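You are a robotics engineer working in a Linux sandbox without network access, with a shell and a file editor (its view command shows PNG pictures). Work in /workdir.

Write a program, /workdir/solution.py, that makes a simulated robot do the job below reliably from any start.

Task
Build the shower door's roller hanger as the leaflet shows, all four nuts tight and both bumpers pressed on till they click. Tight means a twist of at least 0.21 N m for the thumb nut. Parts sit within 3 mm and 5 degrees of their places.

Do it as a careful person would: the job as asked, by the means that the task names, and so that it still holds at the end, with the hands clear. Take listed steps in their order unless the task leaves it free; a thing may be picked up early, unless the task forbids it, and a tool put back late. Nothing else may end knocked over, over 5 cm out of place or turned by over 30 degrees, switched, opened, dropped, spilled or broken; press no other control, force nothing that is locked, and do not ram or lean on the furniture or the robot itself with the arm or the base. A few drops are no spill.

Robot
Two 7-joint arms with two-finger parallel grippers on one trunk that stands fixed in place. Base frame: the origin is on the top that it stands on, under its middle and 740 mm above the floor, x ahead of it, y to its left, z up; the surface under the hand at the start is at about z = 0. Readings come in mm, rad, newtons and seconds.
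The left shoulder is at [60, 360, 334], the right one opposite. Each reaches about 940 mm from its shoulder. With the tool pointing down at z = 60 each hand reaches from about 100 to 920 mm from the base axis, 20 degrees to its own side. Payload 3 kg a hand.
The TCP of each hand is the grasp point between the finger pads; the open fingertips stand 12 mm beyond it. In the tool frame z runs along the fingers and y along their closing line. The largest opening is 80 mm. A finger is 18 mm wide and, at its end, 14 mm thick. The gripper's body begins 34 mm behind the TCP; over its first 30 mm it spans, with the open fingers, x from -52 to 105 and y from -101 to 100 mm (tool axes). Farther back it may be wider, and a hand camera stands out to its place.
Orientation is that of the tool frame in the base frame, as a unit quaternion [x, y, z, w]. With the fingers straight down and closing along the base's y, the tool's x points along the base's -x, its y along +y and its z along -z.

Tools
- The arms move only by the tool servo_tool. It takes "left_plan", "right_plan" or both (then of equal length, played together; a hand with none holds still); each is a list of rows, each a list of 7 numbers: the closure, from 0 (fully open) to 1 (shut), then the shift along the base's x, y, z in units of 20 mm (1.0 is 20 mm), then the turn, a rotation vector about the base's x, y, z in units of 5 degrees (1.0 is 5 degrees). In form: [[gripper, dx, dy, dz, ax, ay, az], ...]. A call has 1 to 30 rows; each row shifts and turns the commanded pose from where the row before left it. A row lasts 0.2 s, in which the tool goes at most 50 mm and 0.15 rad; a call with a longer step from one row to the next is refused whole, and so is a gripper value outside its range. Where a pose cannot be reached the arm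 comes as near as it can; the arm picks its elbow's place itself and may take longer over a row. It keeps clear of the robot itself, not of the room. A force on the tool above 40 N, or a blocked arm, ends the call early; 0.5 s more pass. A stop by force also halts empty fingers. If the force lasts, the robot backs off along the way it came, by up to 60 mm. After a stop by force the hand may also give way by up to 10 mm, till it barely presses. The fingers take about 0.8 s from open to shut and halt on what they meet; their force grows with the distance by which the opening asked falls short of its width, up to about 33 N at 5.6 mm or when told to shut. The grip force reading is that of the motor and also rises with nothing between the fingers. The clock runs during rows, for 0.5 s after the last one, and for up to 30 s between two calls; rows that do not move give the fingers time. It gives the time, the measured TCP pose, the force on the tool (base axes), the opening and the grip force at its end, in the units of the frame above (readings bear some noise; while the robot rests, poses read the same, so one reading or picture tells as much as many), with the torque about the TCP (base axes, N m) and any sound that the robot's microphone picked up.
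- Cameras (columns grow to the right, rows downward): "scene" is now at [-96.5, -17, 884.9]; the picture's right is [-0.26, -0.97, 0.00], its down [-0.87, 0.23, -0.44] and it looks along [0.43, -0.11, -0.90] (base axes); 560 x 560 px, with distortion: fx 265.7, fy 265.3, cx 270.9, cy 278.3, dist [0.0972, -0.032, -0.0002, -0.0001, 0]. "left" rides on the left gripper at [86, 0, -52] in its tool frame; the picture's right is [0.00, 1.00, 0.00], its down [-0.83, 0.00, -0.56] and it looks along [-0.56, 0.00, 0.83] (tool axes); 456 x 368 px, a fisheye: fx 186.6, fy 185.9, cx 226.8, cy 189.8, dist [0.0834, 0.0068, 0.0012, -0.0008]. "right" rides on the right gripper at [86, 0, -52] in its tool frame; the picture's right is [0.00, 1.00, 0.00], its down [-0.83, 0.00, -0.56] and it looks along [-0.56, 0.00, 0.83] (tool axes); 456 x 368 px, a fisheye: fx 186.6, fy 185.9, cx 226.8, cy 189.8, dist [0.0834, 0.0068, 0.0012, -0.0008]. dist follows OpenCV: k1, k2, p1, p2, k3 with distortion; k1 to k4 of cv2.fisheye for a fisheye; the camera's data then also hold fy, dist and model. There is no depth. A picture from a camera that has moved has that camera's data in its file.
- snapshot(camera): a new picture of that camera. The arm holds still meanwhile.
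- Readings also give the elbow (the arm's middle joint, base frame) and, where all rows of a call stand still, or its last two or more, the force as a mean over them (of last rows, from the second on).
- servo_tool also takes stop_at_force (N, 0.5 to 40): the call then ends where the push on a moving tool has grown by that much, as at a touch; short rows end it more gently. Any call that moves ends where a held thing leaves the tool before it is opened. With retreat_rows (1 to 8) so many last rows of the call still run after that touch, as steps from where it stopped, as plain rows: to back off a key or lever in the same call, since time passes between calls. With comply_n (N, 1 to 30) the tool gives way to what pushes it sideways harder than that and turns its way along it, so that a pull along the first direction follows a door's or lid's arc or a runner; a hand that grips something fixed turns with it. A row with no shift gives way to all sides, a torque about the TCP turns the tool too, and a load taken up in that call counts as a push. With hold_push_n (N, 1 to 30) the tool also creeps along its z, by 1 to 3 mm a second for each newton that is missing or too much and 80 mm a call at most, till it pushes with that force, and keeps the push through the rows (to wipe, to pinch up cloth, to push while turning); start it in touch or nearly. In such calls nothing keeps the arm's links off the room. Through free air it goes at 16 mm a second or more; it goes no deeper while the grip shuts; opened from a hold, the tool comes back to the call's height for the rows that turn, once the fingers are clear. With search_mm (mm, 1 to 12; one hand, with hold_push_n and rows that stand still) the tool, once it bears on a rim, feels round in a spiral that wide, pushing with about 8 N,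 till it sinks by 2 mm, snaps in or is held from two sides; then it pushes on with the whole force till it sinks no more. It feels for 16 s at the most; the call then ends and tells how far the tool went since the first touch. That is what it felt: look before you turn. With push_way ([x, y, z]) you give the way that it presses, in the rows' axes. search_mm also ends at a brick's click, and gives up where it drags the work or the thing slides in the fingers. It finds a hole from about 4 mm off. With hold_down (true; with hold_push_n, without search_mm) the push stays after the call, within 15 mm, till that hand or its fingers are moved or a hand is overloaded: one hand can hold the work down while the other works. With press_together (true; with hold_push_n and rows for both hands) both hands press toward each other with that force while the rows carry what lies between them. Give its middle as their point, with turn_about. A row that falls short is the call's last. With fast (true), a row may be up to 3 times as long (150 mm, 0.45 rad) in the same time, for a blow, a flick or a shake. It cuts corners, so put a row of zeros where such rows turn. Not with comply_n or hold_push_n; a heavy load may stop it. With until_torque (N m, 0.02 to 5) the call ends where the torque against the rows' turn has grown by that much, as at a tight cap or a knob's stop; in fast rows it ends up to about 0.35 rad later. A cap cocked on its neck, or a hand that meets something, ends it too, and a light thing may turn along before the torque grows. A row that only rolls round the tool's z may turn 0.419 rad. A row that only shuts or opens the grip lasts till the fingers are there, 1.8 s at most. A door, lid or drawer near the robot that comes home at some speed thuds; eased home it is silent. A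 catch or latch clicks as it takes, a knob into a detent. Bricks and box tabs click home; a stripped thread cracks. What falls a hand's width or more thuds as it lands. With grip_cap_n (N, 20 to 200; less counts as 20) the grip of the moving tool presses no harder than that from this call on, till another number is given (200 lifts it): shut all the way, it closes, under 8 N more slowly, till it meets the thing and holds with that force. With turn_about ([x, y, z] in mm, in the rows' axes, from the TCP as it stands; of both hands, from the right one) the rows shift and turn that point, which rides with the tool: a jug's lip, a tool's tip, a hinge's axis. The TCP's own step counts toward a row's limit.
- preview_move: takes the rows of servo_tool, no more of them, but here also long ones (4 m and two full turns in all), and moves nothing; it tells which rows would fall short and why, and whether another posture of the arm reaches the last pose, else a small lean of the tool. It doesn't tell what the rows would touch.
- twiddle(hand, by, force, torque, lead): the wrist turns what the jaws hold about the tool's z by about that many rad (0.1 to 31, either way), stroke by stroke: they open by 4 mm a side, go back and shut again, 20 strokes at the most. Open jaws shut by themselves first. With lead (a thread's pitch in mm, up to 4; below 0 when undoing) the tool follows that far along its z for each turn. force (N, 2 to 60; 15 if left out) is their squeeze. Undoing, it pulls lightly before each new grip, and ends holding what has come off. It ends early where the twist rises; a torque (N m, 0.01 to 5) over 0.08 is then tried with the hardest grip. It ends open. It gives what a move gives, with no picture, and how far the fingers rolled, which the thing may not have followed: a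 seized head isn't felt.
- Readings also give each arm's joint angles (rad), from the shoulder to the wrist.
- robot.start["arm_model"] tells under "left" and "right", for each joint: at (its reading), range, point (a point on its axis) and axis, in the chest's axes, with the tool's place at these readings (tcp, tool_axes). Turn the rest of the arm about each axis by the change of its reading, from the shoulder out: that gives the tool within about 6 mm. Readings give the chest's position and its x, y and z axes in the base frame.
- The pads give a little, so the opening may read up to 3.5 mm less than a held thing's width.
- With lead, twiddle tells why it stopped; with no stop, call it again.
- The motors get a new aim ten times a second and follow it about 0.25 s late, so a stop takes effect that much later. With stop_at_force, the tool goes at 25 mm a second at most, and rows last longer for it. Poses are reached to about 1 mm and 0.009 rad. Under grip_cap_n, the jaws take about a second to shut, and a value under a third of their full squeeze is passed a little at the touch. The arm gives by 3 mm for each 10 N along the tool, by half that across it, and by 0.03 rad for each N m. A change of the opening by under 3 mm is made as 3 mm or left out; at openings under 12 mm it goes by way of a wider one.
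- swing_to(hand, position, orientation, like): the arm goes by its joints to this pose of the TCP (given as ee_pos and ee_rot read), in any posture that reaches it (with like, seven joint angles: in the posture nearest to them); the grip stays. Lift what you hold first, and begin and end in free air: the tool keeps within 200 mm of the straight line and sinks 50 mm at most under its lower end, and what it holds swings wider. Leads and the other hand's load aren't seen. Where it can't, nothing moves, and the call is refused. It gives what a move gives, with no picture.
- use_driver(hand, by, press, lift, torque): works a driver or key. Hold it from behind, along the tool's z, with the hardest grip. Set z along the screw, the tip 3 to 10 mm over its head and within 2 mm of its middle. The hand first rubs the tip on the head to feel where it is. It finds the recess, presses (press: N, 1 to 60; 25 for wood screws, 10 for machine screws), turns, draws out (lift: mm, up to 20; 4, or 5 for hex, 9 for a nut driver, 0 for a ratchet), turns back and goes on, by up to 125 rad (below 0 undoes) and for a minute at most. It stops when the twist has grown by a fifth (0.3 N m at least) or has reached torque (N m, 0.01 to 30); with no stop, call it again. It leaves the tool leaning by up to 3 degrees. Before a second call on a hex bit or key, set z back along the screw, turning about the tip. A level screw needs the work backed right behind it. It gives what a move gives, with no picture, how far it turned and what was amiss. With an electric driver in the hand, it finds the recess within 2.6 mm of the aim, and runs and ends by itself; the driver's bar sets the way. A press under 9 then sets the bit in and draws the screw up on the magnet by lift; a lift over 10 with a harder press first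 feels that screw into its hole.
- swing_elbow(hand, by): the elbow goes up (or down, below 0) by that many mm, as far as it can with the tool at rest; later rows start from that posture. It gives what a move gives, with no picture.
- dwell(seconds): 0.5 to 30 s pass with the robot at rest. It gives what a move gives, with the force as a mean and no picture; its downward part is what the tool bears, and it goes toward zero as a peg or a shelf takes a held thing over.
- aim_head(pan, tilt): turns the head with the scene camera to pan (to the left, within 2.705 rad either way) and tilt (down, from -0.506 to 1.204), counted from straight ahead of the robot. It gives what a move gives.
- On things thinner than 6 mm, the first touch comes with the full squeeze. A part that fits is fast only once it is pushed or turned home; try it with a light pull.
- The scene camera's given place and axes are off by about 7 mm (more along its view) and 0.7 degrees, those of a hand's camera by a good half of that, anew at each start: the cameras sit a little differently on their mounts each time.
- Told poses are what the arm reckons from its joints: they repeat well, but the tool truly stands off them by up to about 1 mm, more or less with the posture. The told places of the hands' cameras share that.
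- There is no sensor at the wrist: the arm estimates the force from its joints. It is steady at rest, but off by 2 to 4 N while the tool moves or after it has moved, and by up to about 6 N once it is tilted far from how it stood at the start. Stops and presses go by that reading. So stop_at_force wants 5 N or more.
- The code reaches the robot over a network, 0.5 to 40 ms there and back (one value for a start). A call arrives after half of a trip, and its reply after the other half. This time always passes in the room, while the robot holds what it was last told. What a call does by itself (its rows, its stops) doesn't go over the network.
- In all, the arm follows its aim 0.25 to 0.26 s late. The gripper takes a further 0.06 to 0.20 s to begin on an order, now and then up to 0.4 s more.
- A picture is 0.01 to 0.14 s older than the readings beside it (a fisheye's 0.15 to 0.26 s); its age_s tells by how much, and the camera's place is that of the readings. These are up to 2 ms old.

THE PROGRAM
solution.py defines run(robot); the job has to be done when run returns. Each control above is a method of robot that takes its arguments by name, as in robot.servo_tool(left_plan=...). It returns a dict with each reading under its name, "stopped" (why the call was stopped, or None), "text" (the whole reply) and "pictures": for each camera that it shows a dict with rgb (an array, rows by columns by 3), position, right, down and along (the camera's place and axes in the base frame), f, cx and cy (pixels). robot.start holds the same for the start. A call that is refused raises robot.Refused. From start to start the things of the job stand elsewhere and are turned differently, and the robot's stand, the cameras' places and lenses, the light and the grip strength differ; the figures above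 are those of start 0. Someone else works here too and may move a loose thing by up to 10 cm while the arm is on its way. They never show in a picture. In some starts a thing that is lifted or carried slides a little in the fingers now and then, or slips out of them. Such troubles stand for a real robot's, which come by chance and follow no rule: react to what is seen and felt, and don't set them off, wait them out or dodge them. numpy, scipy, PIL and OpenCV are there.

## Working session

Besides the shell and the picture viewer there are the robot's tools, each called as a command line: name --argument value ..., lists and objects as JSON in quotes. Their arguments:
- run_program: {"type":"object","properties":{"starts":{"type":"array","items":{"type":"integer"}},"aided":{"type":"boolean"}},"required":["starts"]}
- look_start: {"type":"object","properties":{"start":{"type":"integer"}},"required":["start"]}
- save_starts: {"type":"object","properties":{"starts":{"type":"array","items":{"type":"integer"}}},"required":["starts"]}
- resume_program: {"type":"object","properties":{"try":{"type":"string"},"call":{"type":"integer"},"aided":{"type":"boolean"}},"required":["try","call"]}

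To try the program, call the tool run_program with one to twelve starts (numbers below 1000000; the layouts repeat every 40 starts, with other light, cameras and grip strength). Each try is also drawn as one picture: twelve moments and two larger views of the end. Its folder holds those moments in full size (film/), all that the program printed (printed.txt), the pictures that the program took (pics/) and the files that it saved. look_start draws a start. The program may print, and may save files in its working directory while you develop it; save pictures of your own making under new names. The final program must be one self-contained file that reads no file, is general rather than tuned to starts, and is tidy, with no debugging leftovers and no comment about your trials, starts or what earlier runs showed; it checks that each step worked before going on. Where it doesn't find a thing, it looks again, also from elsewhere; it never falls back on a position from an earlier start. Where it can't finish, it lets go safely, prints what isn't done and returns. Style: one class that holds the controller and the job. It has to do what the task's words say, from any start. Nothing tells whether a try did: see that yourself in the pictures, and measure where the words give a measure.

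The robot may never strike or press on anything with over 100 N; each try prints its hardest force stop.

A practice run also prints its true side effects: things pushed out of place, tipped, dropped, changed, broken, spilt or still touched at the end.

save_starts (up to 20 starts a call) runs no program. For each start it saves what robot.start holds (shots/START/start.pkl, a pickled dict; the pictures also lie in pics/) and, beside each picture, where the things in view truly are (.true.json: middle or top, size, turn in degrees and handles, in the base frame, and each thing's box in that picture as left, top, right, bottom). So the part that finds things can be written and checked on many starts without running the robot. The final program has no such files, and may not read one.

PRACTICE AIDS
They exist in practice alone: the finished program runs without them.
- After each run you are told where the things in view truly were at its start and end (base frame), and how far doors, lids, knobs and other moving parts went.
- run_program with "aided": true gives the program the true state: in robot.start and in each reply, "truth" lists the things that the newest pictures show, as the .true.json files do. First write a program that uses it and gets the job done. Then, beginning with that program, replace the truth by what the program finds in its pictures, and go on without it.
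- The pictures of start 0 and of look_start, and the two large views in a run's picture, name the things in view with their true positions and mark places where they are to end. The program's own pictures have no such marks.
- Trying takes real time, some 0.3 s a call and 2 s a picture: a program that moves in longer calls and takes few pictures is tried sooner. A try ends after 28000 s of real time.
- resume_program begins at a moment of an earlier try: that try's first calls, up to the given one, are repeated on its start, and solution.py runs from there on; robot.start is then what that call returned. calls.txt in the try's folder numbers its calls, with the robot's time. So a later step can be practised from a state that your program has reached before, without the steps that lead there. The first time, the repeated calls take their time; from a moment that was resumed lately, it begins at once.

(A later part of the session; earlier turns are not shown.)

```bash
cd /workdir && cat src/a2_vision.py src/d0_look.py
```

```text
# ---------------------------------------------------------------------- pictures

def make_view(picture, blockers):
    """A picture made ready for measuring. Blockers are spheres (x, y, z, radius) that hide what is behind them."""
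    axes = Rotation.from_matrix(np.column_stack([picture[key] for key in ("right", "down", "along")])).as_matrix()
    log = np.log(cv2.GaussianBlur(np.asarray(picture["rgb"], np.float32), (0, 0), 0.7) + 8)
    colour = log @ np.float32([[1 / 3, 1, 1], [1 / 3, 0, -1], [1 / 3, -1, 0]])
    gx, gy = (cv2.Sobel(colour, cv2.CV_32F, *order) / 8 for order in ((1, 0), (0, 1)))
    strongest = cv2.dilate((gx * gx + gy * gy).sum(-1), np.ones((3, 3), np.uint8))
    edges = np.dstack([(gx * gx - gy * gy).sum(-1), 2 * (gx * gy).sum(-1)]) / (strongest[..., None] + 0.03 ** 2)
    place = np.array(picture["position"], float)
    return SimpleNamespace(told_place=place, told_axes=axes, place=place, axes=axes, blockers=blockers,
                           fisheye=picture.get("model") == "fisheye", dist=np.array(picture.get("dist", np.zeros(5))),
                           focus=np.array([picture["f"], picture.get("fy", picture["f"])]),
                           middle=np.array([picture["cx"], picture["cy"]]), colour=colour, edges=edges)


def remounted(view, error):
    """The view with its camera shifted (mm) and turned (0.01 rad) in its own axes."""
    return SimpleNamespace(**{**vars(view), "place": view.told_place + view.told_axes @ error[:3],
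                              "axes": view.told_axes @ Rotation.from_rotvec(error[3:6] / 100).as_matrix()})


def project(view, points):
    x, y, z = np.moveaxis((np.asarray(points, float) - view.place) @ view.axes, -1, 0)
    k = view.dist
    if view.fisheye:
        radius = np.maximum(np.hypot(x, y), 1e-9)
        angle = np.arctan2(radius, z)
        scale = angle * np.polyval([*k[3::-1], 1], angle ** 2) / radius
        u, v = x * scale, y * scale
    else:
        x, y = x / np.maximum(z, 1), y / np.maximum(z, 1)
        square = x * x + y * y
        scale = np.polyval([k[4], k[1], k[0], 1], np.minimum(square, 2.5))
        u = x * scale + 2 * k[2] * x * y + k[3] * (square + 2 * x * x)
        v = y * scale + 2 * k[3] * x * y + k[2] * (square + 2 * y * y)
    return np.stack([u, v], -1) * view.focus + view.middle


def sample(image, pixels, how=cv2.INTER_LINEAR):
    count = pixels[..., 0].size
    flat = np.resize(pixels.astype(np.float32), (count // 1000 + 1, 1000, 2))
    return cv2.remap(image, flat, None, how).reshape(-1, image.shape[2])[:count].reshape(*pixels.shape[:-1], -1)


def in_sight(view, points):
    pixels, size = project(view, points), np.array(view.colour.shape[1::-1])
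    framed = np.all((pixels > 5) & (pixels < size - 6), -1)
    if view.fisheye:
        framed &= np.linalg.norm(pixels - size / 2, axis=-1) < size[0] / 2 - 12
    rays, centres = points - view.place, view.blockers[:, :3] - view.place
    along = unit(rays) @ centres.T
    struck = (np.sum(centres ** 2, -1) - along ** 2 < view.blockers[:, 3] ** 2) & (along > 0)
    return framed & ~np.any(struck & (along < np.linalg.norm(rays, axis=-1, keepdims=True)), -1)


def contour(kind, places, axes, eye):
    """For each place of such a part: points on its edges, their directions and which of them face the eye."""
    local_eye = (eye - places) @ axes
    to_eye = local_eye[:, None] - kind.points
    facing = (kind.ends * unit(to_eye)[..., 2] > 0.2) | (np.sum(kind.sides * to_eye, -1) > 0)
    aside = unit(np.cross(local_eye, UP))[:, None]
    flanks = aside * kind.flanks[:, :1] + UP * kind.flanks[:, 1:]
    points = np.concatenate([np.broadcast_to(kind.points, to_eye.shape), flanks], 1)
    tangents = np.vstack([kind.tangents, np.tile(UP, (len(kind.flanks), 1))])
    from_side = np.abs(unit(local_eye)[:, 2:]) < 0.9
    return (places[:, None] + points @ axes.T, tangents @ axes.T,
            np.hstack([facing, np.repeat(from_side, len(kind.flanks), 1)]))


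def edge_match(view, kind, places, axes):
    """From 0 to 1: how well the picture's edges follow those of such a part, at each of these places."""
    points, tangents, facing = contour(kind, places, axes, view.place)
    pixels = project(view, points)
    u, v = np.moveaxis(unit(project(view, points + 0.2 * tangents) - pixels), -1, 0)
    agreement = np.sum(sample(view.edges, pixels) * np.stack([v * v - u * u, -2 * u * v], -1), -1)
    return np.sum(agreement * facing, 1) / facing.sum(1)


def plate_outline(plate, eye):
    """The outline of the plate (x, y, z, yaw) as the eye sees it, and its outward normals."""
    points, normals = (rows @ turned(plate[3]).T for rows in rim(PLATE.half, PLATE.corner, 5))
    near = np.sum((eye - points - plate[:3]) * normals, 1) > 0
    return points + plate[:3] + UP * np.where(near, PLATE.under, PLATE.top)[:, None], normals


def dark_borders(view, points, outward, reach):
    """Near each point: the pixel where it turns from dark to light outward, the border's normal and whether there is one."""
    pixels = project(view, points)
    normals = unit(project(view, points + 0.2 * np.cross(UP, outward)) - pixels)[:, ::-1] * [1, -1]
    normals *= np.sign(np.sum((project(view, points + 0.2 * outward) - pixels) * normals, -1, keepdims=True))
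    steps = np.arange(-reach - 0.75, reach + 0.76, 0.25)
    light = sample(view.colour, pixels[:, None] + steps[:, None] * normals[:, None], cv2.INTER_CUBIC)[..., 0]
    light = np.exp(light - light.max(1, keepdims=True))
    rise = light[:, 4:] - light[:, :-4]
    best = rise[:, 1:-1].argmax(1) + 1
    before, peak, after = (rise[np.arange(len(best)), best + step] for step in (-1, 0, 1))
    offset = steps[2:-2][best] + 0.125 * np.clip((after - before) / np.maximum(2 * peak - before - after, 1e-6), -2, 2)
    found = (peak >= np.maximum(np.maximum(before, after), 0.08)) & (light.min(1) < 0.6) & in_sight(view, points)
    return pixels + offset[:, None] * normals, normals, found


def fit_plate(views, plate, error, reaches, calibrate=False):
    """The plate's pose that fits its outline in these views, or None, and the camera's error: its shift, its turn and
    how far its blur moves a border. The error is fitted too if asked for."""
    first = np.r_[plate[:2], 0, plate[3], error]
    spread = np.r_[50, 50, 0.01 if calibrate else 0.5, 1, [3, 3, 8, 0.7, 0.7, 0.7, 0.5] if calibrate else [1e-3] * 7]

    def outlines(guess):
        mounted = [remounted(view, guess[4:]) for view in views]
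        return [(view, *plate_outline(guess[:4], view.place)) for view in mounted]

    def misses(guess):
        return np.concatenate([np.sum((project(view, points) - pixels) * normals, 1)[found] + guess[10]
                               for (view, points, _), (pixels, normals, found) in zip(outlines(guess), borders)])

    best = first
    for reach in reaches:
        borders = [dark_borders(*outline, reach) for outline in outlines(best)]
        best = least_squares(lambda guess: np.r_[misses(guess), 0.5 * (guess - first) / spread], best, f_scale=0.4,
                             loss="cauchy" if reach < 4 else "soft_l1", x_scale=np.minimum(spread, 1)).x
    sides = np.vstack([rim(PLATE.half, PLATE.corner, 5)[1][found] for _, _, found in borders])[np.abs(misses(best)) < 0.7]
    on_sides, on_ends = np.sum(np.abs(sides[:, :2]) > 0.7, 0) / len(views)
    return (best[:4], best[4:]) if on_sides >= 12 and on_ends >= 6 and on_sides + on_ends >= 26 else (None, error)


def top_view(view, centre, reach, step, height):
    """A square grid of points on a level plane, and their colours."""
    x, y = np.mgrid[-reach:reach + 1:step, -reach:reach + 1:step]
    points = np.stack([x + centre[0], y + centre[1], np.full(x.shape, float(height))], -1)
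    return points, sample(view.colour, project(view, points))


def best_pattern(points, feature, boxes, yaws):
    """Where weighted boxes (x, y, half sizes, weight) gather the most of a top view's feature: score and (x, y, yaw)."""
    step = points[1, 0, 0] - points[0, 0, 0]
    reach = int(max(np.hypot(abs(box[0]) + box[2], abs(box[1]) + box[3]) for box in boxes) / step) + 1
    grid = np.moveaxis(np.mgrid[-reach:reach + 1, -reach:reach + 1], 0, -1) * step
    best = (-np.inf, None)
    for yaw in yaws:
        local = grid @ turned(yaw)[:2, :2]
        covers = [np.clip((box[2:4] - np.abs(local - box[:2])) / step + 0.5, 0, 1).prod(-1) for box in boxes]
        kernel = sum(box[4] * cover / cover.sum() for box, cover in zip(boxes, covers))
        scores = cv2.filter2D(feature.astype(np.float32), -1, kernel, borderType=cv2.BORDER_CONSTANT)
        if scores.max() > best[0]:
            best = (scores.max(), np.r_[points.reshape(-1, 3)[scores.argmax(), :2], yaw])
    return best


def home_in(view, kind, place, axes, slides, span, spin=UP, angles=(0.0,)):
    """Slides a part (by up to span, along the given directions) and turns it till its edges match the picture best."""
    step = 1.3 * np.linalg.norm(place - view.place) / view.focus[0]
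    count, angles = int(np.ceil(span / step)), np.array(angles)
    angle_step = np.ptp(angles) / max(len(angles) - 1, 1)
    for _ in range(4):
        places = place + np.indices([2 * count + 1] * len(slides)).reshape(len(slides), -1).T @ slides * step
        places -= count * step * np.sum(slides, 0)
        turns = Rotation.from_rotvec(angles[:, None] * spin).as_matrix() @ axes
        scores = np.array([edge_match(view, kind, places, turn) for turn in turns])
        best_turn, best_place = np.unravel_index(scores.argmax(), scores.shape)
        place, axes = places[best_place], turns[best_turn]
        step, count, angle_step = step / 2.5, 2, angle_step / 2.5
        angles = np.unique(np.arange(-2, 3) * angle_step)
    return SimpleNamespace(kind=kind, place=place, axes=axes, score=scores.max())


def tinted(colours, kind):
    return np.all((colours > kind.tint[0]) & (colours < kind.tint[1]), -1)


def bare(colours):
    """Which of these colours are the table's own, lit or in shadow."""
    return np.all(np.abs(colours - [-0.15, 0.04, 0.01]) < [0.5, 0.11, 0.05], -1)


def colours_at(view, points):
    return sample(view.colour, project(view, points)) - view.table


def skin(thing):
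    """Points on the part's upper side."""
    kind = thing.kind
    if kind.length:
        return thing.place + rim((60, 10), 0, 10)[0] @ thing.axes.T + UP * kind.height / 2
    if standing(thing):
        return thing.place + circle((kind.width / 2 + kind.hole) / 2)[0] + UP * kind.height / 2
    return thing.place + np.outer(np.linspace(-0.3, 0.3, 5), thing.axes[:, 2] * kind.height) + UP * kind.width / 2


def hole_depth(view, thing):
    """How much darker the hole in the end that faces the camera is than its border, and how squarely that end faces."""
    kind = thing.kind
    facing = thing.axes[:, 2] @ unit(view.place - thing.place)
    holes = thing.place + np.array([[x, 0, np.sign(facing) * kind.height / 2] for x in kind.holes_at]) @ thing.axes.T
    middle, border = (colours_at(view, holes[:, None] + circle(radius)[0] @ thing.axes.T)[..., 0]
                      for radius in (kind.hole / 3, kind.hole + 2.5))
    return np.max(np.median(border, 1) - np.median(middle, 1)), facing


def blobs(view, kind, centre, reach, height):
    """Places (x, y, yaw) on this level where a patch of the part's colour and size stands out."""
    points, colours = top_view(view, centre, int(reach + kind.length / 2) // 2 * 2 + 30, 2, height)
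    like = tinted(colours - view.table, kind).astype(np.float32)
    if kind.length:
        boxes = [(0, 0, 70, 16, 1.0), (0, 23, 70, 5, -0.35), (0, -23, 70, 5, -0.35), (77, 0, 5, 16, -0.15), (-77, 0, 5, 16, -0.15)]
        score, place = best_pattern(points[::2, ::2], like[::2, ::2], boxes, np.arange(0, 180, 4) * DEG)
        return [place] if score > 0.5 else []
    distance = 2 * np.hypot(*np.mgrid[-22:23, -22:23])
    inner, outer = distance < kind.radius, np.abs(distance - kind.radius - 10) < 4
    scores = cv2.filter2D(like, -1, inner / inner.sum() - outer / outer.sum())
    scores = cv2.GaussianBlur(scores, (0, 0), 1.2)
    peaks = (scores > 0.3) & (scores == cv2.dilate(scores, np.ones((9, 9), np.uint8)))
    return [np.r_[point[:2], 0] for point in points[peaks]]


    # ------------------------------------------------------------------ looking

    def view_of(self, camera, picture):
        blockers = [np.zeros((0, 4))]
        if camera in HANDS:
            spheres = hand_spheres(self.opening(camera))[:-6]
            blockers.append(np.c_[self.pose(camera)[:3] + spheres[:, :3] @ self.axes(camera).T, spheres[:, 3] + 2])
        view = remounted(make_view(picture, np.vstack(blockers)), self.camera_error[camera])
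        view.camera, view.table = camera, self.table_colour.get(camera)
        return view

    def look(self, camera):
        self.call("dwell", seconds=0.5)
        return self.view_of(camera, self.robot.snapshot(camera=camera)["pictures"][camera])

    def look_from(self, hand, place):
        """A view straight down from this place of the hand's camera, or None if the hand cannot get there."""
        poses = self.poses_at(hand, place, np.arange(24) * 15 * DEG, [20 * DEG])
        poses = shifted(poses, -tool_axes(poses) @ CAMERA_AT)
        opening = self.opening(hand) if self.held else 80
        options = self.options(hand, poses[:, None], opening, self.obstacles(), 0.3 * np.abs(poses[:, 3] - self.pose(hand)[3]))
        return self.look(hand) if options and self.approach(sorted(options, key=lambda option: option.cost)[:4]) else None

    def spot_plate(self, view, centre, reach):
        """Finds the dark plate roughly, anywhere round this centre. The parts that are on it hide some of it."""
        points, colours = top_view(view, centre, reach, 4, PLATE.top)
        dark = np.clip((view.table[0] - colours[..., 0]) / 0.35 - 1.3, -1, 1) * in_sight(view, points)
        boxes = [(0, 0, 56, 120, 0.5), (70, 0, 12, 120, -0.125), (-70, 0, 12, 120, -0.125),
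                 (0, 134, 56, 12, -0.125), (0, -134, 56, 12, -0.125)]
        score, (x, y, yaw) = best_pattern(points, dark, boxes, self.plate[3] + np.arange(-90, 90, 3) * DEG)
        found = score > 0.7 - 0.025 * len(self.done)
        if found:
            self.plate = np.array([x, y, 0, yaw])
        return found

    def spot_leaflet(self, view, trust=1.0):
        """Finds the lower edge of the pale leaflet beyond the plate, and keeps the best of all sightings."""
        points, colours = top_view(view, self.on_plate([220, 0, 0]), 400, 4, LEAFLET.foot)
        pale = np.clip((view.table[1] - colours[..., 1]) / 0.06 - 1, -1, 1) * in_sight(view, points)
        pale[(points - self.plate[:3]) @ heading(self.plate[3]) < 60] = 0
        boxes = [(12, 0, 12, 210, 0.3), (40, 0, 40, 210, 0.2), (-12, 0, 12, 210, -0.3),
                 (25, 230, 25, 15, -0.1), (25, -230, 25, 15, -0.1)]
        score, leaflet = best_pattern(points, pale, boxes, self.plate[3] + np.arange(-15, 16, 1.5) * DEG)
        if trust * score > self.leaflet_score and (score > 0.6 or self.leaflet is None):
            self.leaflet, self.leaflet_score = leaflet, trust * score

    def get_bearings(self):
        """Finds the plate and the leaflet with the head's camera."""
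        picture = self.robot.start["pictures"]["scene"]
        for pan in (0.0, 0.5, -0.5, 0.0, None):
            view = self.view_of("scene", picture)
            view.table = np.median(top_view(view, (280, 0), 200, 4, 0)[1], (0, 1))
            if self.spot_plate(view, (300, 0), 600):
                self.to_wall = heading(self.plate[3])[:2]
                return self.spot_leaflet(view, trust=0.7)
            if pan is None:
                raise Mishap("the hanger plate is not to be seen")
            for hand in HANDS:
                self.move(hand, shifted(self.pose(hand), [0, np.sign(self.shoulder(hand)[1]) * 60, 30]))
            self.call("aim_head", pan=pan, tilt=1.1)
            picture = self.robot.snapshot(camera="scene")["pictures"]["scene"]

    def calibration_options(self, hand, along, turn):
        """Poses that show the plate, best over this spot of its length and with the wrist turned so far."""
        side, options = np.sign(self.shoulder(hand)[1]), []
        for shift in product((0, 70), (0, -70 * side, -140 * side), (0, 70)):
            place = self.on_plate(np.add([0, side * along, 110], shift))
            poses = self.poses_at(hand, place, np.arange(24) * 15 * DEG, np.array([0, -25, 25]) * DEG)
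            sight = unit(np.einsum("ni,nij->nj", self.plate[:3] - poses[:, :3], tool_axes(poses)) - CAMERA_AT)
            extra = (6 * np.abs(poses[:, 3] - self.easy_yaw(hand, place) - side * turn) + np.linalg.norm(shift) / 20
                     + 8 * np.abs(poses[:, 4]) + 40 * np.maximum(np.arccos(sight @ CAMERA_LOOKS) - 35 * DEG, 0))
            options += self.options(hand, poses[:, None], 80, self.obstacles(), extra)
        return options

    def calibrate(self, hand):
        """Works out how the hand's camera really sits, from the plate's outline seen with the wrist turned three ways."""
        views = [self.look(hand) for along, turn in ((70, 1.8), (0, 0.5), (-70, -0.8))
                 if self.approach(self.calibration_options(hand, along, turn))]
        plate = None
        if len(views) > 1:
            border = self.plate[:3] + rim((96, 160), 40, 6)[0] @ turned(self.plate[3]).T
            self.table_colour[hand] = views[0].table = np.median(
                np.vstack([sample(view.colour, project(view, border))[in_sight(view, border)] for view in views]), 0)
            self.spot_plate(views[0], self.plate, 300)
            plate, self.camera_error[hand] = fit_plate(views, self.plate, np.zeros(7), (20, 12, 6, 3, 2), calibrate=True)
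        if plate is None:
            raise Mishap(f"the {hand} hand's camera does not make out the plate")
        self.plate = plate

    def measure_plate(self, view):
        """Measures the plate anew, since it is loose; tells whether it was near where it was thought to be."""
        hiding = [spheres_of(self.seated(seat)) for seat in self.done] + ([spheres_of(self.carried())] if self.held else [])
        view = SimpleNamespace(**{**vars(view), "blockers": np.vstack([view.blockers, *hiding])})
        for reaches in ((4, 2), (18, 10, 5, 3, 2)):
            plate, _ = fit_plate([view], self.plate, self.camera_error[view.camera], reaches)
            if plate is not None:
                self.plate = plate
                return True
        return False

    def find_plate_again(self, hand):
        last_known = self.plate
        for offset in ([0, 0, 300], [-80, 80, 330], [-80, -80, 330]):
            view = self.look_from(hand, self.on_plate(offset))
            if view and self.spot_plate(view, last_known, 280) and self.measure_plate(view):
                return
            self.plate = last_known
        raise Mishap("the hanger plate is not to be seen")

    def ways_to_lie(self, kind):
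        """How such a part may lie: its axes, the yaws to try and the height of what it lies on (None: table or plate)."""
        half_turn = np.arange(0, 360 if kind.one_way else 180, 15) * DEG
        if kind.length:
            ways = [(np.eye(3), np.arange(-3, 4) * DEG)]
        else:
            ways = [(np.eye(3), [0.0])] + [(UPSIDE_DOWN, [0.0])] * kind.one_way + [(kind.on_side, half_turn)] * (kind.height > 5)
        usual = [(*ways[-1 if kind is BUMPER else 0], kind.store)]
        return usual + [(*way, None) for way in ways] * (kind.name in self.astray)

    def parts_in(self, view, kind, centre, reach):
        """The loose parts of this kind that the view shows round this centre."""
        found = []
        taken = [prism_of(self.seated(seat)) for seat in self.done]
        for axes, yaws, floor in self.ways_to_lie(kind):
            height = half_height(kind, axes)
            for x, y, yaw in blobs(view, kind, centre, reach, (floor or 0) + 1.5 * height):
                on_plate = prism_distance(np.array([x, y, 0]), self.plate_prism())[0] < 0
                place = np.array([x, y, height + (PLATE.top * on_plate if floor is None else floor)])
                border = place * [1, 1, 0] + (rim((90, 36), 20, 6)[0] @ turned(yaw).T if kind.length else circle(kind.radius + 14)[0])
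                clear = bare(colours_at(view, border)) | (prism_distance(border, self.plate_prism())[:, 0] < 3)
                if (np.linalg.norm(place[:2] - centre[:2]) > reach or not in_sight(view, place[None])[0]
                        or on_plate and floor is not None or clear.mean() < (0.0 if floor else 0.55)
                        or self.room_distance(place) < 0 or prism_distance(place, self.robot_prisms()[0]).min() < 5):
                    continue
                thing = home_in(view, kind, place, turned(yaw) @ axes, LEVEL, 8 if len(yaws) == 1 else 6, UP, yaws)
                if self.credible(view, thing) and prism_distance(thing.place * [1, 1, 0], taken).min(initial=99) > 6:
                    found.append(thing)
        return found

    @staticmethod
    def credible(view, thing):
        """Whether the colour and the hole bear out what the edges suggest; notes which end of a bumper is the open one."""
        kind = thing.kind
        depth, facing = hole_depth(view, thing)
        thing.distance = np.linalg.norm(thing.place - view.place)
        thing.sure_of_ends = 0.0
        if kind.blind and abs(facing) > 0.3:
            thing.sure_of_ends = abs(facing) * 150 / thing.distance
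            if (depth > 0.4) == (facing > 0):
                thing.axes = thing.axes @ UPSIDE_DOWN
        holed = depth > 0.3 or abs(facing) < 0.5 or kind not in (NUT, ROLLER, BAR)
        whole = in_sight(view, thing.place + kind.points @ thing.axes.T).mean() > 0.8
        return (thing.score > (0.3 if kind is BUSH else 0.44 if kind is WASHER else 0.37) and holed and whole
                and tinted(colours_at(view, skin(thing)), kind).mean() > (0.3 if kind is BUSH else 0.7))

    def update_map(self, view):
        """Brings the list of loose parts up to date with all that this view shows."""
        centre, reach = (view.place + self.pose(view.camera)[:3]) / 2, min(1.2 * view.place[2] + 60, 330)
        fresh = []
        for kind in KINDS:
            if sum(seat.kind is kind for seat in self.done) + bool(self.held and self.held.kind is kind) < kind.count:
                fresh += self.parts_in(view, kind, centre, reach)
        kept = []
        for thing in sorted(fresh, key=lambda thing: -thing.score - 0.01 * thing.kind.radius):
            if not any(self.overlap(thing, other) for other in kept):
                kept.append(thing)
        for old in self.things:
            new = next((thing for thing in kept if self.overlap(thing, old)), None)
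            if new is None:
                patch = skin(old)
                gone = in_sight(view, patch).all() and np.linalg.norm((old.place - centre)[:2]) < reach
                if not (gone and bare(colours_at(view, patch)).mean() > 0.6 > tinted(colours_at(view, patch), old.kind).mean()):
                    kept.append(old)
            elif new.distance > 1.3 * old.distance and np.linalg.norm((new.place - old.place)[:2]) < 6:
                old.axes, old.sure_of_ends = self.surer_ends(old, new)
                kept = [thing for thing in kept if thing is not new] + [old]
            else:
                new.axes, new.sure_of_ends = self.surer_ends(new, old)
        self.things = kept
        spots = np.round(top_view(view, np.round(view.place / 40) * 40, 200, 40, 0)[0].reshape(-1, 3))
        patches = spots[:, None] + np.vstack([circle(15)[0], circle(40)[0]])
        self.bare_spots |= set(map(tuple, spots[(bare(colours_at(view, patches)) & in_sight(view, patches)).mean(1) > 0.9]))

    def seen_again(self, old, view):
        """The nearest part of this one's kind after a close look at it. Bare metal may mirror any colour, so the
        right edges in the right place are enough."""
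        self.things = [thing for thing in self.things if thing is not old]
        self.update_map(view)
        if not any(self.overlap(thing, old) for thing in self.things):
            by_edges = home_in(view, old.kind, old.place, old.axes, LEVEL, 5, UP, np.arange(-2, 3) * 4 * DEG)
            self.things += [SimpleNamespace(**{**vars(old), **vars(by_edges)})] * int(by_edges.score > 0.4)
        return min(self.loose(old.kind), key=lambda thing: np.linalg.norm(thing.place - old.place), default=None)

    @staticmethod
    def overlap(one, other):
        return min(prism_distance(a.place * [1, 1, 0], prism_of(b))[0] for a, b in ((one, other), (other, one))) < 4

    @staticmethod
    def surer_ends(thing, other):
        """The part's axes, turned end for end if another sighting of it knows better which end is which."""
        agreement = thing.axes[:, 2] @ other.axes[:, 2]
        if other.kind is not thing.kind or other.sure_of_ends <= thing.sure_of_ends or abs(agreement) < 0.8:
            return thing.axes, thing.sure_of_ends
        return thing.axes if agreement > 0 else thing.axes @ UPSIDE_DOWN, other.sure_of_ends

    def loose(self, kind):
        return [thing for thing in self.things if thing.kind is kind]

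    def missing(self, kind):
        return len(self.loose(kind)) + sum(seat.kind is kind for seat in self.done) < kind.count

    def all_found(self):
        return not any(map(self.missing, KINDS))

    def survey(self, hand, centre, enough, height=260, own_side=False, looks=60):
        """Looks down from one place after another, outward from the centre, till enough has been found."""
        x, y = np.mgrid[-160:700:40, -720:721:40]
        unseen = np.c_[x.ravel(), y.ravel(), np.zeros(x.size)]
        unseen = unseen[(self.room_distance(unseen) > 0) & (prism_distance(unseen, self.robot_prisms()[0]).min(1) > 0)]
        if own_side:
            unseen = unseen[unseen[:, 1] * np.sign(self.shoulder(hand)[1]) > -60]
        places = unseen[(unseen[:, 0] % 80 == 0) & (unseen[:, 1] % 80 == 0)] + UP * height
        places = places[(self.room_distance(places) > 60) & (prism_distance(places, self.robot_prisms()[0]).min(1) > 70)]
        while not enough() and len(places) and looks:
            worth = np.exp(-(np.linalg.norm(unseen[:, :2] - centre[:2], axis=1) / 350) ** 2) + 0.02
            gains = (np.linalg.norm(places[:, None, :2] - unseen[:, :2], axis=-1) < 0.75 * height) @ worth
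            if gains.max() < (2.0 if own_side else 0.2):
                break
            place, places = places[gains.argmax()], np.delete(places, gains.argmax(), 0)
            view = self.look_from(hand, place)
            if view:
                looks -= 1
                self.spot_leaflet(view)
                self.update_map(view)
                near = np.linalg.norm(unseen[:, :2] - view.place[:2], axis=1) < 0.9 * height
                unseen = unseen[~(near & in_sight(view, unseen[:, None] + circle(25)[0]).all(1))]

    def note_stands(self):
        """The peg block under the washers and the rest under the strips."""
        for parts, half, top in ((self.loose(WASHER), (55, 20), 10), (self.loose(GASKET) + self.loose(BAR), (60, 30), 12)):
            if len(parts) == 2:
                x, y, _ = parts[0].place - parts[1].place
                self.stands.append(prism((parts[0].place + parts[1].place) / 2, np.arctan2(y, x), half, 0, top))
```

```bash
cd /workdir && cat src/e0_handle.py
```

```text
    # ------------------------------------------------------------------ taking and moving parts

    def carried(self):
        """The held part in the base frame."""
        hand = self.held.hand
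        return SimpleNamespace(kind=self.held.kind, place=self.pose(hand)[:3] + self.axes(hand) @ self.held.place,
                               axes=self.axes(hand) @ self.held.axes)

    def grip_poses(self, hand, thing, yaws, leans):
        """Poses that take the part between the pads; a lying bush is taken past its flange."""
        kind = thing.kind
        poses = self.poses_at(hand, thing.place, yaws, leans)
        if kind.one_way and not standing(thing):
            poses[across(thing, poses), :3] += (8 if kind is BUSH else -2) * thing.axes[:, 2]
        bottom = thing.place[2] - half_height(kind, thing.axes)
        height = np.where(poses[:, 4] == 0, kind.grip, 0.6 * kind.height) if standing(thing) else kind.radius
        lowest = lowest_tcp(poses[:, 4]) + (3 if kind is BUSH and upright(thing) else -1.7 * (bottom > 10))
        poses[:, 2] = bottom + np.maximum(height, lowest)
        return poses

    def grips(self, hands, thing, leans, straits=False):
        """Ways to grip the part. In straits: any yaw, a narrower opening and grips with the very fingertips."""
        kind = thing.kind
        step = 180 if kind.length else 7.5 if straits else 15 if standing(thing) else 180
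        opening = widest(thing) + 8 if straits else (kind.width if upright(thing) else 2 * kind.radius) + 16
        options = []
        for hand in hands:
            square = self.grip_poses(hand, thing, yaw_of(thing) + np.arange(0, 360, step) * DEG, leans)
            for back in (0.0, 4.0, 8.0) if straits else (0.0,):
                poses = shifted(square, back * hand_side(square))
                extra = 0.2 * np.abs(poses[:, 3] - self.pose(hand)[3]) + 0.5 * back + self.lean_cost(thing, poses)
                options += self.options(hand, np.stack([backed(poses, LOOK_BACK), poses], 1), opening,
                                        self.obstacles(around=thing), extra, 8.0 * straits, thing)
        return options

    @staticmethod
    def lean_cost(thing, poses):
        """Parts are best taken from above, unless a lean leaves the wrist room to tip one over that is not upright."""
        from_above = 2 * np.abs(poses[:, 4])
        if upright(thing):
            return from_above
        toward_top = -tool_axes(poses)[..., 1] @ np.cross(thing.axes[:, 2], UP)
        down, up = poses[:, 4] - LEANS[0], LEANS[-1] - poses[:, 4]
        room = np.where(toward_top > 0, down, up) if thing.kind.one_way and not standing(thing) else np.maximum(down, up)
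        square = across(thing, poses)
        return np.where(square & (room > 68 * DEG), 3 * (TAU / 4 - room), 20 + from_above + 3 * ~square)

    def drags(self, thing):
        """Ways to draw the part toward a leaning hand, with the shut fingertips on its top."""
        options = []
        for hand in HANDS:
            poses = self.poses_at(hand, np.r_[thing.place[:2], prism_of(thing)[-1]], np.arange(48) * 7.5 * DEG, STEEP_LEANS)
            poses = shifted(by_fingertips(poses), 0.3 * thing.kind.width * standing(thing) * hand_side(poses))
            moves = np.stack([backed(poses, LOOK_BACK), poses, shifted(poses, 45 * hand_side(poses))], 1)
            options += self.options(hand, moves, 0, self.obstacles(around=thing), daring=8.0, thing=thing)
        return options

    def seat_options(self, hand, seat, lean):
        """Ways to bring a part over its seat and down, best with the plate's near end in view and room to turn."""
        kind, goal = seat.kind, self.seated(seat)
        poses = self.grip_poses(hand, goal, yaw_of(goal) + np.arange(0, 360, 180 if kind.length else 15) * DEG, [lean])
        moves = np.stack([shifted(poses, UP * (TRAVEL_Z - poses[:, 2:3])), poses], 1)
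        hides_end = np.maximum(np.sin(poses[:, 3] - self.plate[3]) * np.sign(seat.middle[1]) - 0.3, 0)
        options = self.options(hand, moves, kind.width + 10, self.obstacles(around=goal),
                               5 * hides_end + 0.2 * np.abs(poses[:, 3] - self.pose(hand)[3]))
        yaws = np.array([option.stops[1, 3] for option in options])
        for option in options if kind is NUT else ():
            option.cost -= 0.7 * np.sum(np.abs(yaws - option.stops[1, 3]) < 0.85)
        return options

    def choose_hands(self, seat):
        """Settles which hands are to serve the seat and with what lean. A nut needs an upright hand with room to turn."""
        for lean in [0.0] if seat.kind is NUT else sorted(LEANS[1:-2], key=abs):
            room = {hand: len(self.seat_options(hand, seat, lean)) for hand in HANDS}
            needed = min(max(room.values()), 12 if seat.kind is NUT else 1 if seat.kind.length else 2)
            if needed:
                self.seat_hands, self.seat_lean = [hand for hand in HANDS if room[hand] >= needed], lean
                return
        raise Mishap(f"no hand reaches the seat of the {seat.name}")

    def plans_to_take(self, things):
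        """Lists of options, from the handiest on. A part that has fallen on the plate comes first."""
        on_plate = [thing for thing in things if prism_distance(thing.place * [1, 1, 0], self.plate_prism())[0] < 0]
        for group in (on_plate, things):
            yield [grip for thing in filter(upright, group) for grip in self.grips(self.seat_hands, thing, [self.seat_lean])]
            yield [grip for thing in group for grip in self.grips(HANDS, thing, LEANS)]
            yield [grip for thing in group for grip in self.grips(HANDS, thing, np.union1d(LEANS, STEEP_LEANS), True)]
        yield [drag for thing in things for drag in self.drags(thing)]

    def find(self, kind):
        """The loose parts of this kind. Looks round for one that was lost, and searches the table if none is known."""
        centre = self.last_seen.get(kind.name, self.plate[:3])
        if kind.name in self.last_seen:
            self.survey(min(HANDS, key=self.parked), centre, lambda: not self.missing(kind), 220, looks=2)
        for height in (230, 290, 190):
            for hand in sorted(HANDS, key=self.parked):
                self.survey(hand, centre, lambda: self.loose(kind), height)
            if self.loose(kind):
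                return self.loose(kind)
            self.astray.add(kind.name)
        raise Mishap(f"no {kind.name} is to be seen")

    def pick(self, kind):
        """Grips a part of this kind, after a close look at it, and lifts it."""
        for _ in range(8):
            option = next(filter(None, map(self.approach, self.plans_to_take(self.find(kind)))), None)
            if option is None:
                self.things = [thing for thing in self.things if thing.kind is not kind]
                raise Mishap(f"no {kind.name} can be reached")
            hand, old = option.hand, option.thing
            thing = self.seen_again(old, self.look(hand))
            if thing is None or np.linalg.norm(thing.place - old.place) > 8 or upright(thing) != upright(old):
                self.lose(kind, old.place)
                continue
            thing.axes, thing.sure_of_ends = self.surer_ends(thing, old)
            turn = 0.0 if standing(thing) and not kind.length else wrap(yaw_of(thing) - yaw_of(old), TAU / 2)
            if abs(turn) > 0.25 or kind.one_way and thing.axes[:, 2] @ old.axes[:, 2] < 0:
                continue
            if option.opening:
                self.seize(hand, thing, option.stops[1] + np.r_[thing.place - old.place, turn, 0])
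                return self.lift(hand)
            self.drag(hand, thing, *shifted(option.stops[1:], thing.place - old.place))
        raise Mishap(f"the {kind.name} is not where it was seen")

    def lose(self, kind, place):
        """From now on a part of this kind may lie any way up; it is to be looked for round this place first."""
        self.astray.add(kind.name)
        self.last_seen[kind.name] = place

    def settle(self, hand, goal):
        """Brings the tool to the goal as closely as the arm can."""
        for _ in range(3):
            error = self.pose(hand) - goal
            if np.linalg.norm(error[:2]) < 0.3 and abs(error[2]) < 0.6 and np.abs(error[3:]).max() < 0.006:
                break
            self.move(hand, goal, still=1)

    def drag(self, hand, thing, start, end):
        self.move(hand, shifted(start, 8 * UP), step=20)
        self.glide(hand, shifted(start, -3 * UP), step=2, stop_at_force=6)
        pressing = shifted(self.pose(hand), -1.5 * UP)
        self.glide(hand, pressing, shifted(pressing, end[:3] - start[:3]), step=5)
        self.move(hand, shifted(self.pose(hand), 8 * UP), backed(end, LOOK_BACK), step=15)
        self.things = [other for other in self.things if other is not thing]
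        self.lose(thing.kind, thing.place)
        self.update_map(self.look(hand))

    def seize(self, hand, thing, pose):
        kind = thing.kind
        square = across(thing, pose)
        least = (kind.width if square else min(kind.width, kind.height)) - 5
        self.move(hand, backed(pose, 28), step=20)
        self.settle(hand, backed(pose, 28))
        for _ in range(2):
            if not self.glide(hand, pose, step=4, stop_at_force=8)["stopped"]:
                break
        self.things = [other for other in self.things if other is not thing]
        if np.linalg.norm(self.pose(hand)[:3] - pose[:3]) > 3:
            self.lose(kind, thing.place)
            raise Mishap(f"the fingers do not get down round the {kind.name}")
        self.grip(hand, 0)
        if not least < self.opening(hand) < widest(thing) + 2:
            self.lose(kind, thing.place)
            raise Mishap(f"the fingers did not close on the {kind.name}")
        place = (thing.place - self.pose(hand)[:3]) @ self.axes(hand) * [1, 0, 1]
        axes = self.axes(hand).T @ thing.axes
        self.held = SimpleNamespace(kind=kind, hand=hand, place=place, least=least, doubtful=False,
                                    axes=tipped(np.arctan2(axes[0, 2], axes[2, 2])) if square else axes)

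    def lift(self, hand):
        clear = shifted(self.pose(hand), 14 * UP)
        self.move(hand, clear, raised(clear, TRAVEL_Z), step=20)

    def check_hold(self, view):
        """Makes sure that the part has not tipped between the fingers."""
        part, axes = self.carried(), self.axes(self.held.hand)
        straight, best = (home_in(view, part.kind, part.place, part.axes, axes.T[::2], 4, axes[:, 1], angles)
                          for angles in ([0.0], np.arange(-45, 46, 5) * DEG))
        self.note("hold", straight.score, best.score)
        if best.score > max(straight.score + 0.18, 0.4):
            self.held.axes, self.held.doubtful = axes.T @ best.axes, True
            raise Mishap(f"the {part.kind.name} has tipped between the fingers")

    def held_tilt(self, leans):
        """The angle between the held part's bore and the vertical, for each of these leans."""
        upward = tool_axes(np.c_[np.zeros((len(leans), 4)), leans])[:, 2] @ self.held.axes[:, 2]
        return np.arccos(np.clip(upward if self.held.kind.one_way else np.abs(upward), -1, 1))

    def room_round(self, thing):
        """The gap between the part's outline and all else; none where the table was not seen to be bare."""
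        line = spheres_of(thing)[:, :3] * [1, 1, 0]
        known = set(map(tuple, np.round(line / 40) * 40)) <= self.bare_spots
        return known * min(prism_distance(line, self.obstacles()).min(), self.room_distance(line).min() - 30) - thing.kind.radius

    def free_spots(self, hand):
        """Bare places on the table before the robot with room round them, the handiest first."""
        spots = np.array([spot for spot in self.bare_spots if spot[0] > self.shoulder(hand)[0]])
        room = np.minimum.reduce([prism_distance(spots, self.obstacles()).min(1), self.room_distance(spots) - 50,
                                  prism_distance(spots, self.robot_prisms()[0]).min(1) - 70])
        strain = {either: np.maximum(np.abs(np.linalg.norm((spots - self.shoulder(either))[:, :2], axis=1) - 470) - 120, 0)
                  for either in HANDS}
        costs = (np.maximum(80 - room, 0) + strain[hand] / 2 + np.min([strain[either] for either in self.seat_hands], 0)
                 + np.linalg.norm(spots - self.pose(hand)[:3], axis=1) / 20 + np.linalg.norm(spots - self.plate[:3], axis=1) / 15)
        return spots[room > 30][np.argsort(costs[room > 30])]

    def resting_options(self, spot):
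        """Ways to set the held part down here: upright if the wrist can tip it so far, else on its side or other end."""
        held, options = self.held, []
        leans = np.linspace(LEANS[0], LEANS[-1], 42)
        for quarters in range(1 if held.kind.length else 3 if held.kind.one_way else 2):
            misses = np.abs(self.held_tilt(leans) - quarters * TAU / 4)
            best = np.argmin(misses + 0.05 * np.abs(leans))
            if misses[best] < 23 * DEG:
                poses = self.poses_at(held.hand, spot, np.arange(12) * 30 * DEG, [leans[best]])
                axes = tool_axes(poses)
                poses = shifted(poses, UP * half_height(held.kind, axes @ held.axes)[:, None] - axes @ held.place)
                poses[:, 2] = np.maximum(poses[:, 2], lowest_tcp(poses[:, 4]))
                extra = 30 * quarters + 0.2 * np.abs(poses[:, 3] - self.pose(held.hand)[3])
                options += self.options(held.hand, np.stack([shifted(poses, 45 * UP), poses], 1),
                                        self.opening(held.hand) + 16, self.obstacles(), extra)
        for option in options:
            axes = tool_axes(option.stops[1]) @ held.axes
            option.thing = SimpleNamespace(kind=held.kind, place=spot + UP * half_height(held.kind, axes), axes=axes)
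        return [option for option in options if self.room_round(option.thing) > 16]

    def handy_resting_options(self):
        """Ways to set the held part down, weighed by how well it can be taken from there for its seat or to tip it."""
        options = []
        usable = filter(None, map(self.resting_options, self.free_spots(self.held.hand)))
        for rank, options_there in enumerate(islice(usable, 14)):
            for option in options_there:
                option.cost += 0.2 * rank
                options.append(option)
        weighed, good = [], 0
        for option in sorted(options, key=lambda option: option.cost):
            hands, leans = (self.seat_hands, [self.seat_lean]) if upright(option.thing) else (HANDS, STEEP_LEANS[:-1])
            again = np.mean(sorted([grip.cost for grip in self.grips(hands, option.thing, leans)] + [25, 25])[:2])
            option.cost += again
            weighed.append(option)
            good += again < 10
            if good == 6 or len(weighed) == 80:
                break
        return weighed

    def set_down(self):
        """Puts the held part on a free spot where it is easy to take again."""
        hand, kind = self.held.hand, self.held.kind
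        for _ in range(4):
            option = self.approach(self.handy_resting_options())
            if option is None:
                break
            view = self.look(hand)
            view.blockers = np.vstack([view.blockers, spheres_of(self.carried())])
            self.update_map(view)
            if self.room_round(option.thing) < 12:
                continue
            self.move(hand, shifted(option.stops[1], 16 * UP), step=20)
            self.glide(hand, option.stops[1], step=3, stop_at_force=6)
            self.release(16)
            self.move(hand, backed(self.pose(hand), LOOK_BACK), step=15)
            self.lose(kind, option.thing.place)
            self.update_map(self.look(hand))
            return
        raise Mishap(f"there is no free spot for the {kind.name}")

    def release(self, wider):
        hand, self.held = self.held.hand, None
        self.grip(hand, self.opening(hand) + wider)

    def take(self, kind):
        """Gets a part into a hand as its seat needs it; first sets it down elsewhere, or tips it over, if need be."""
        for _ in range(6):
            if not self.held:
                self.pick(kind)
            if self.held.hand in self.seat_hands and self.held_tilt([self.seat_lean])[0] < 3 * DEG and not self.held.doubtful:
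                return
            self.set_down()
        raise Mishap(f"the {kind.name} cannot be taken upright")
```

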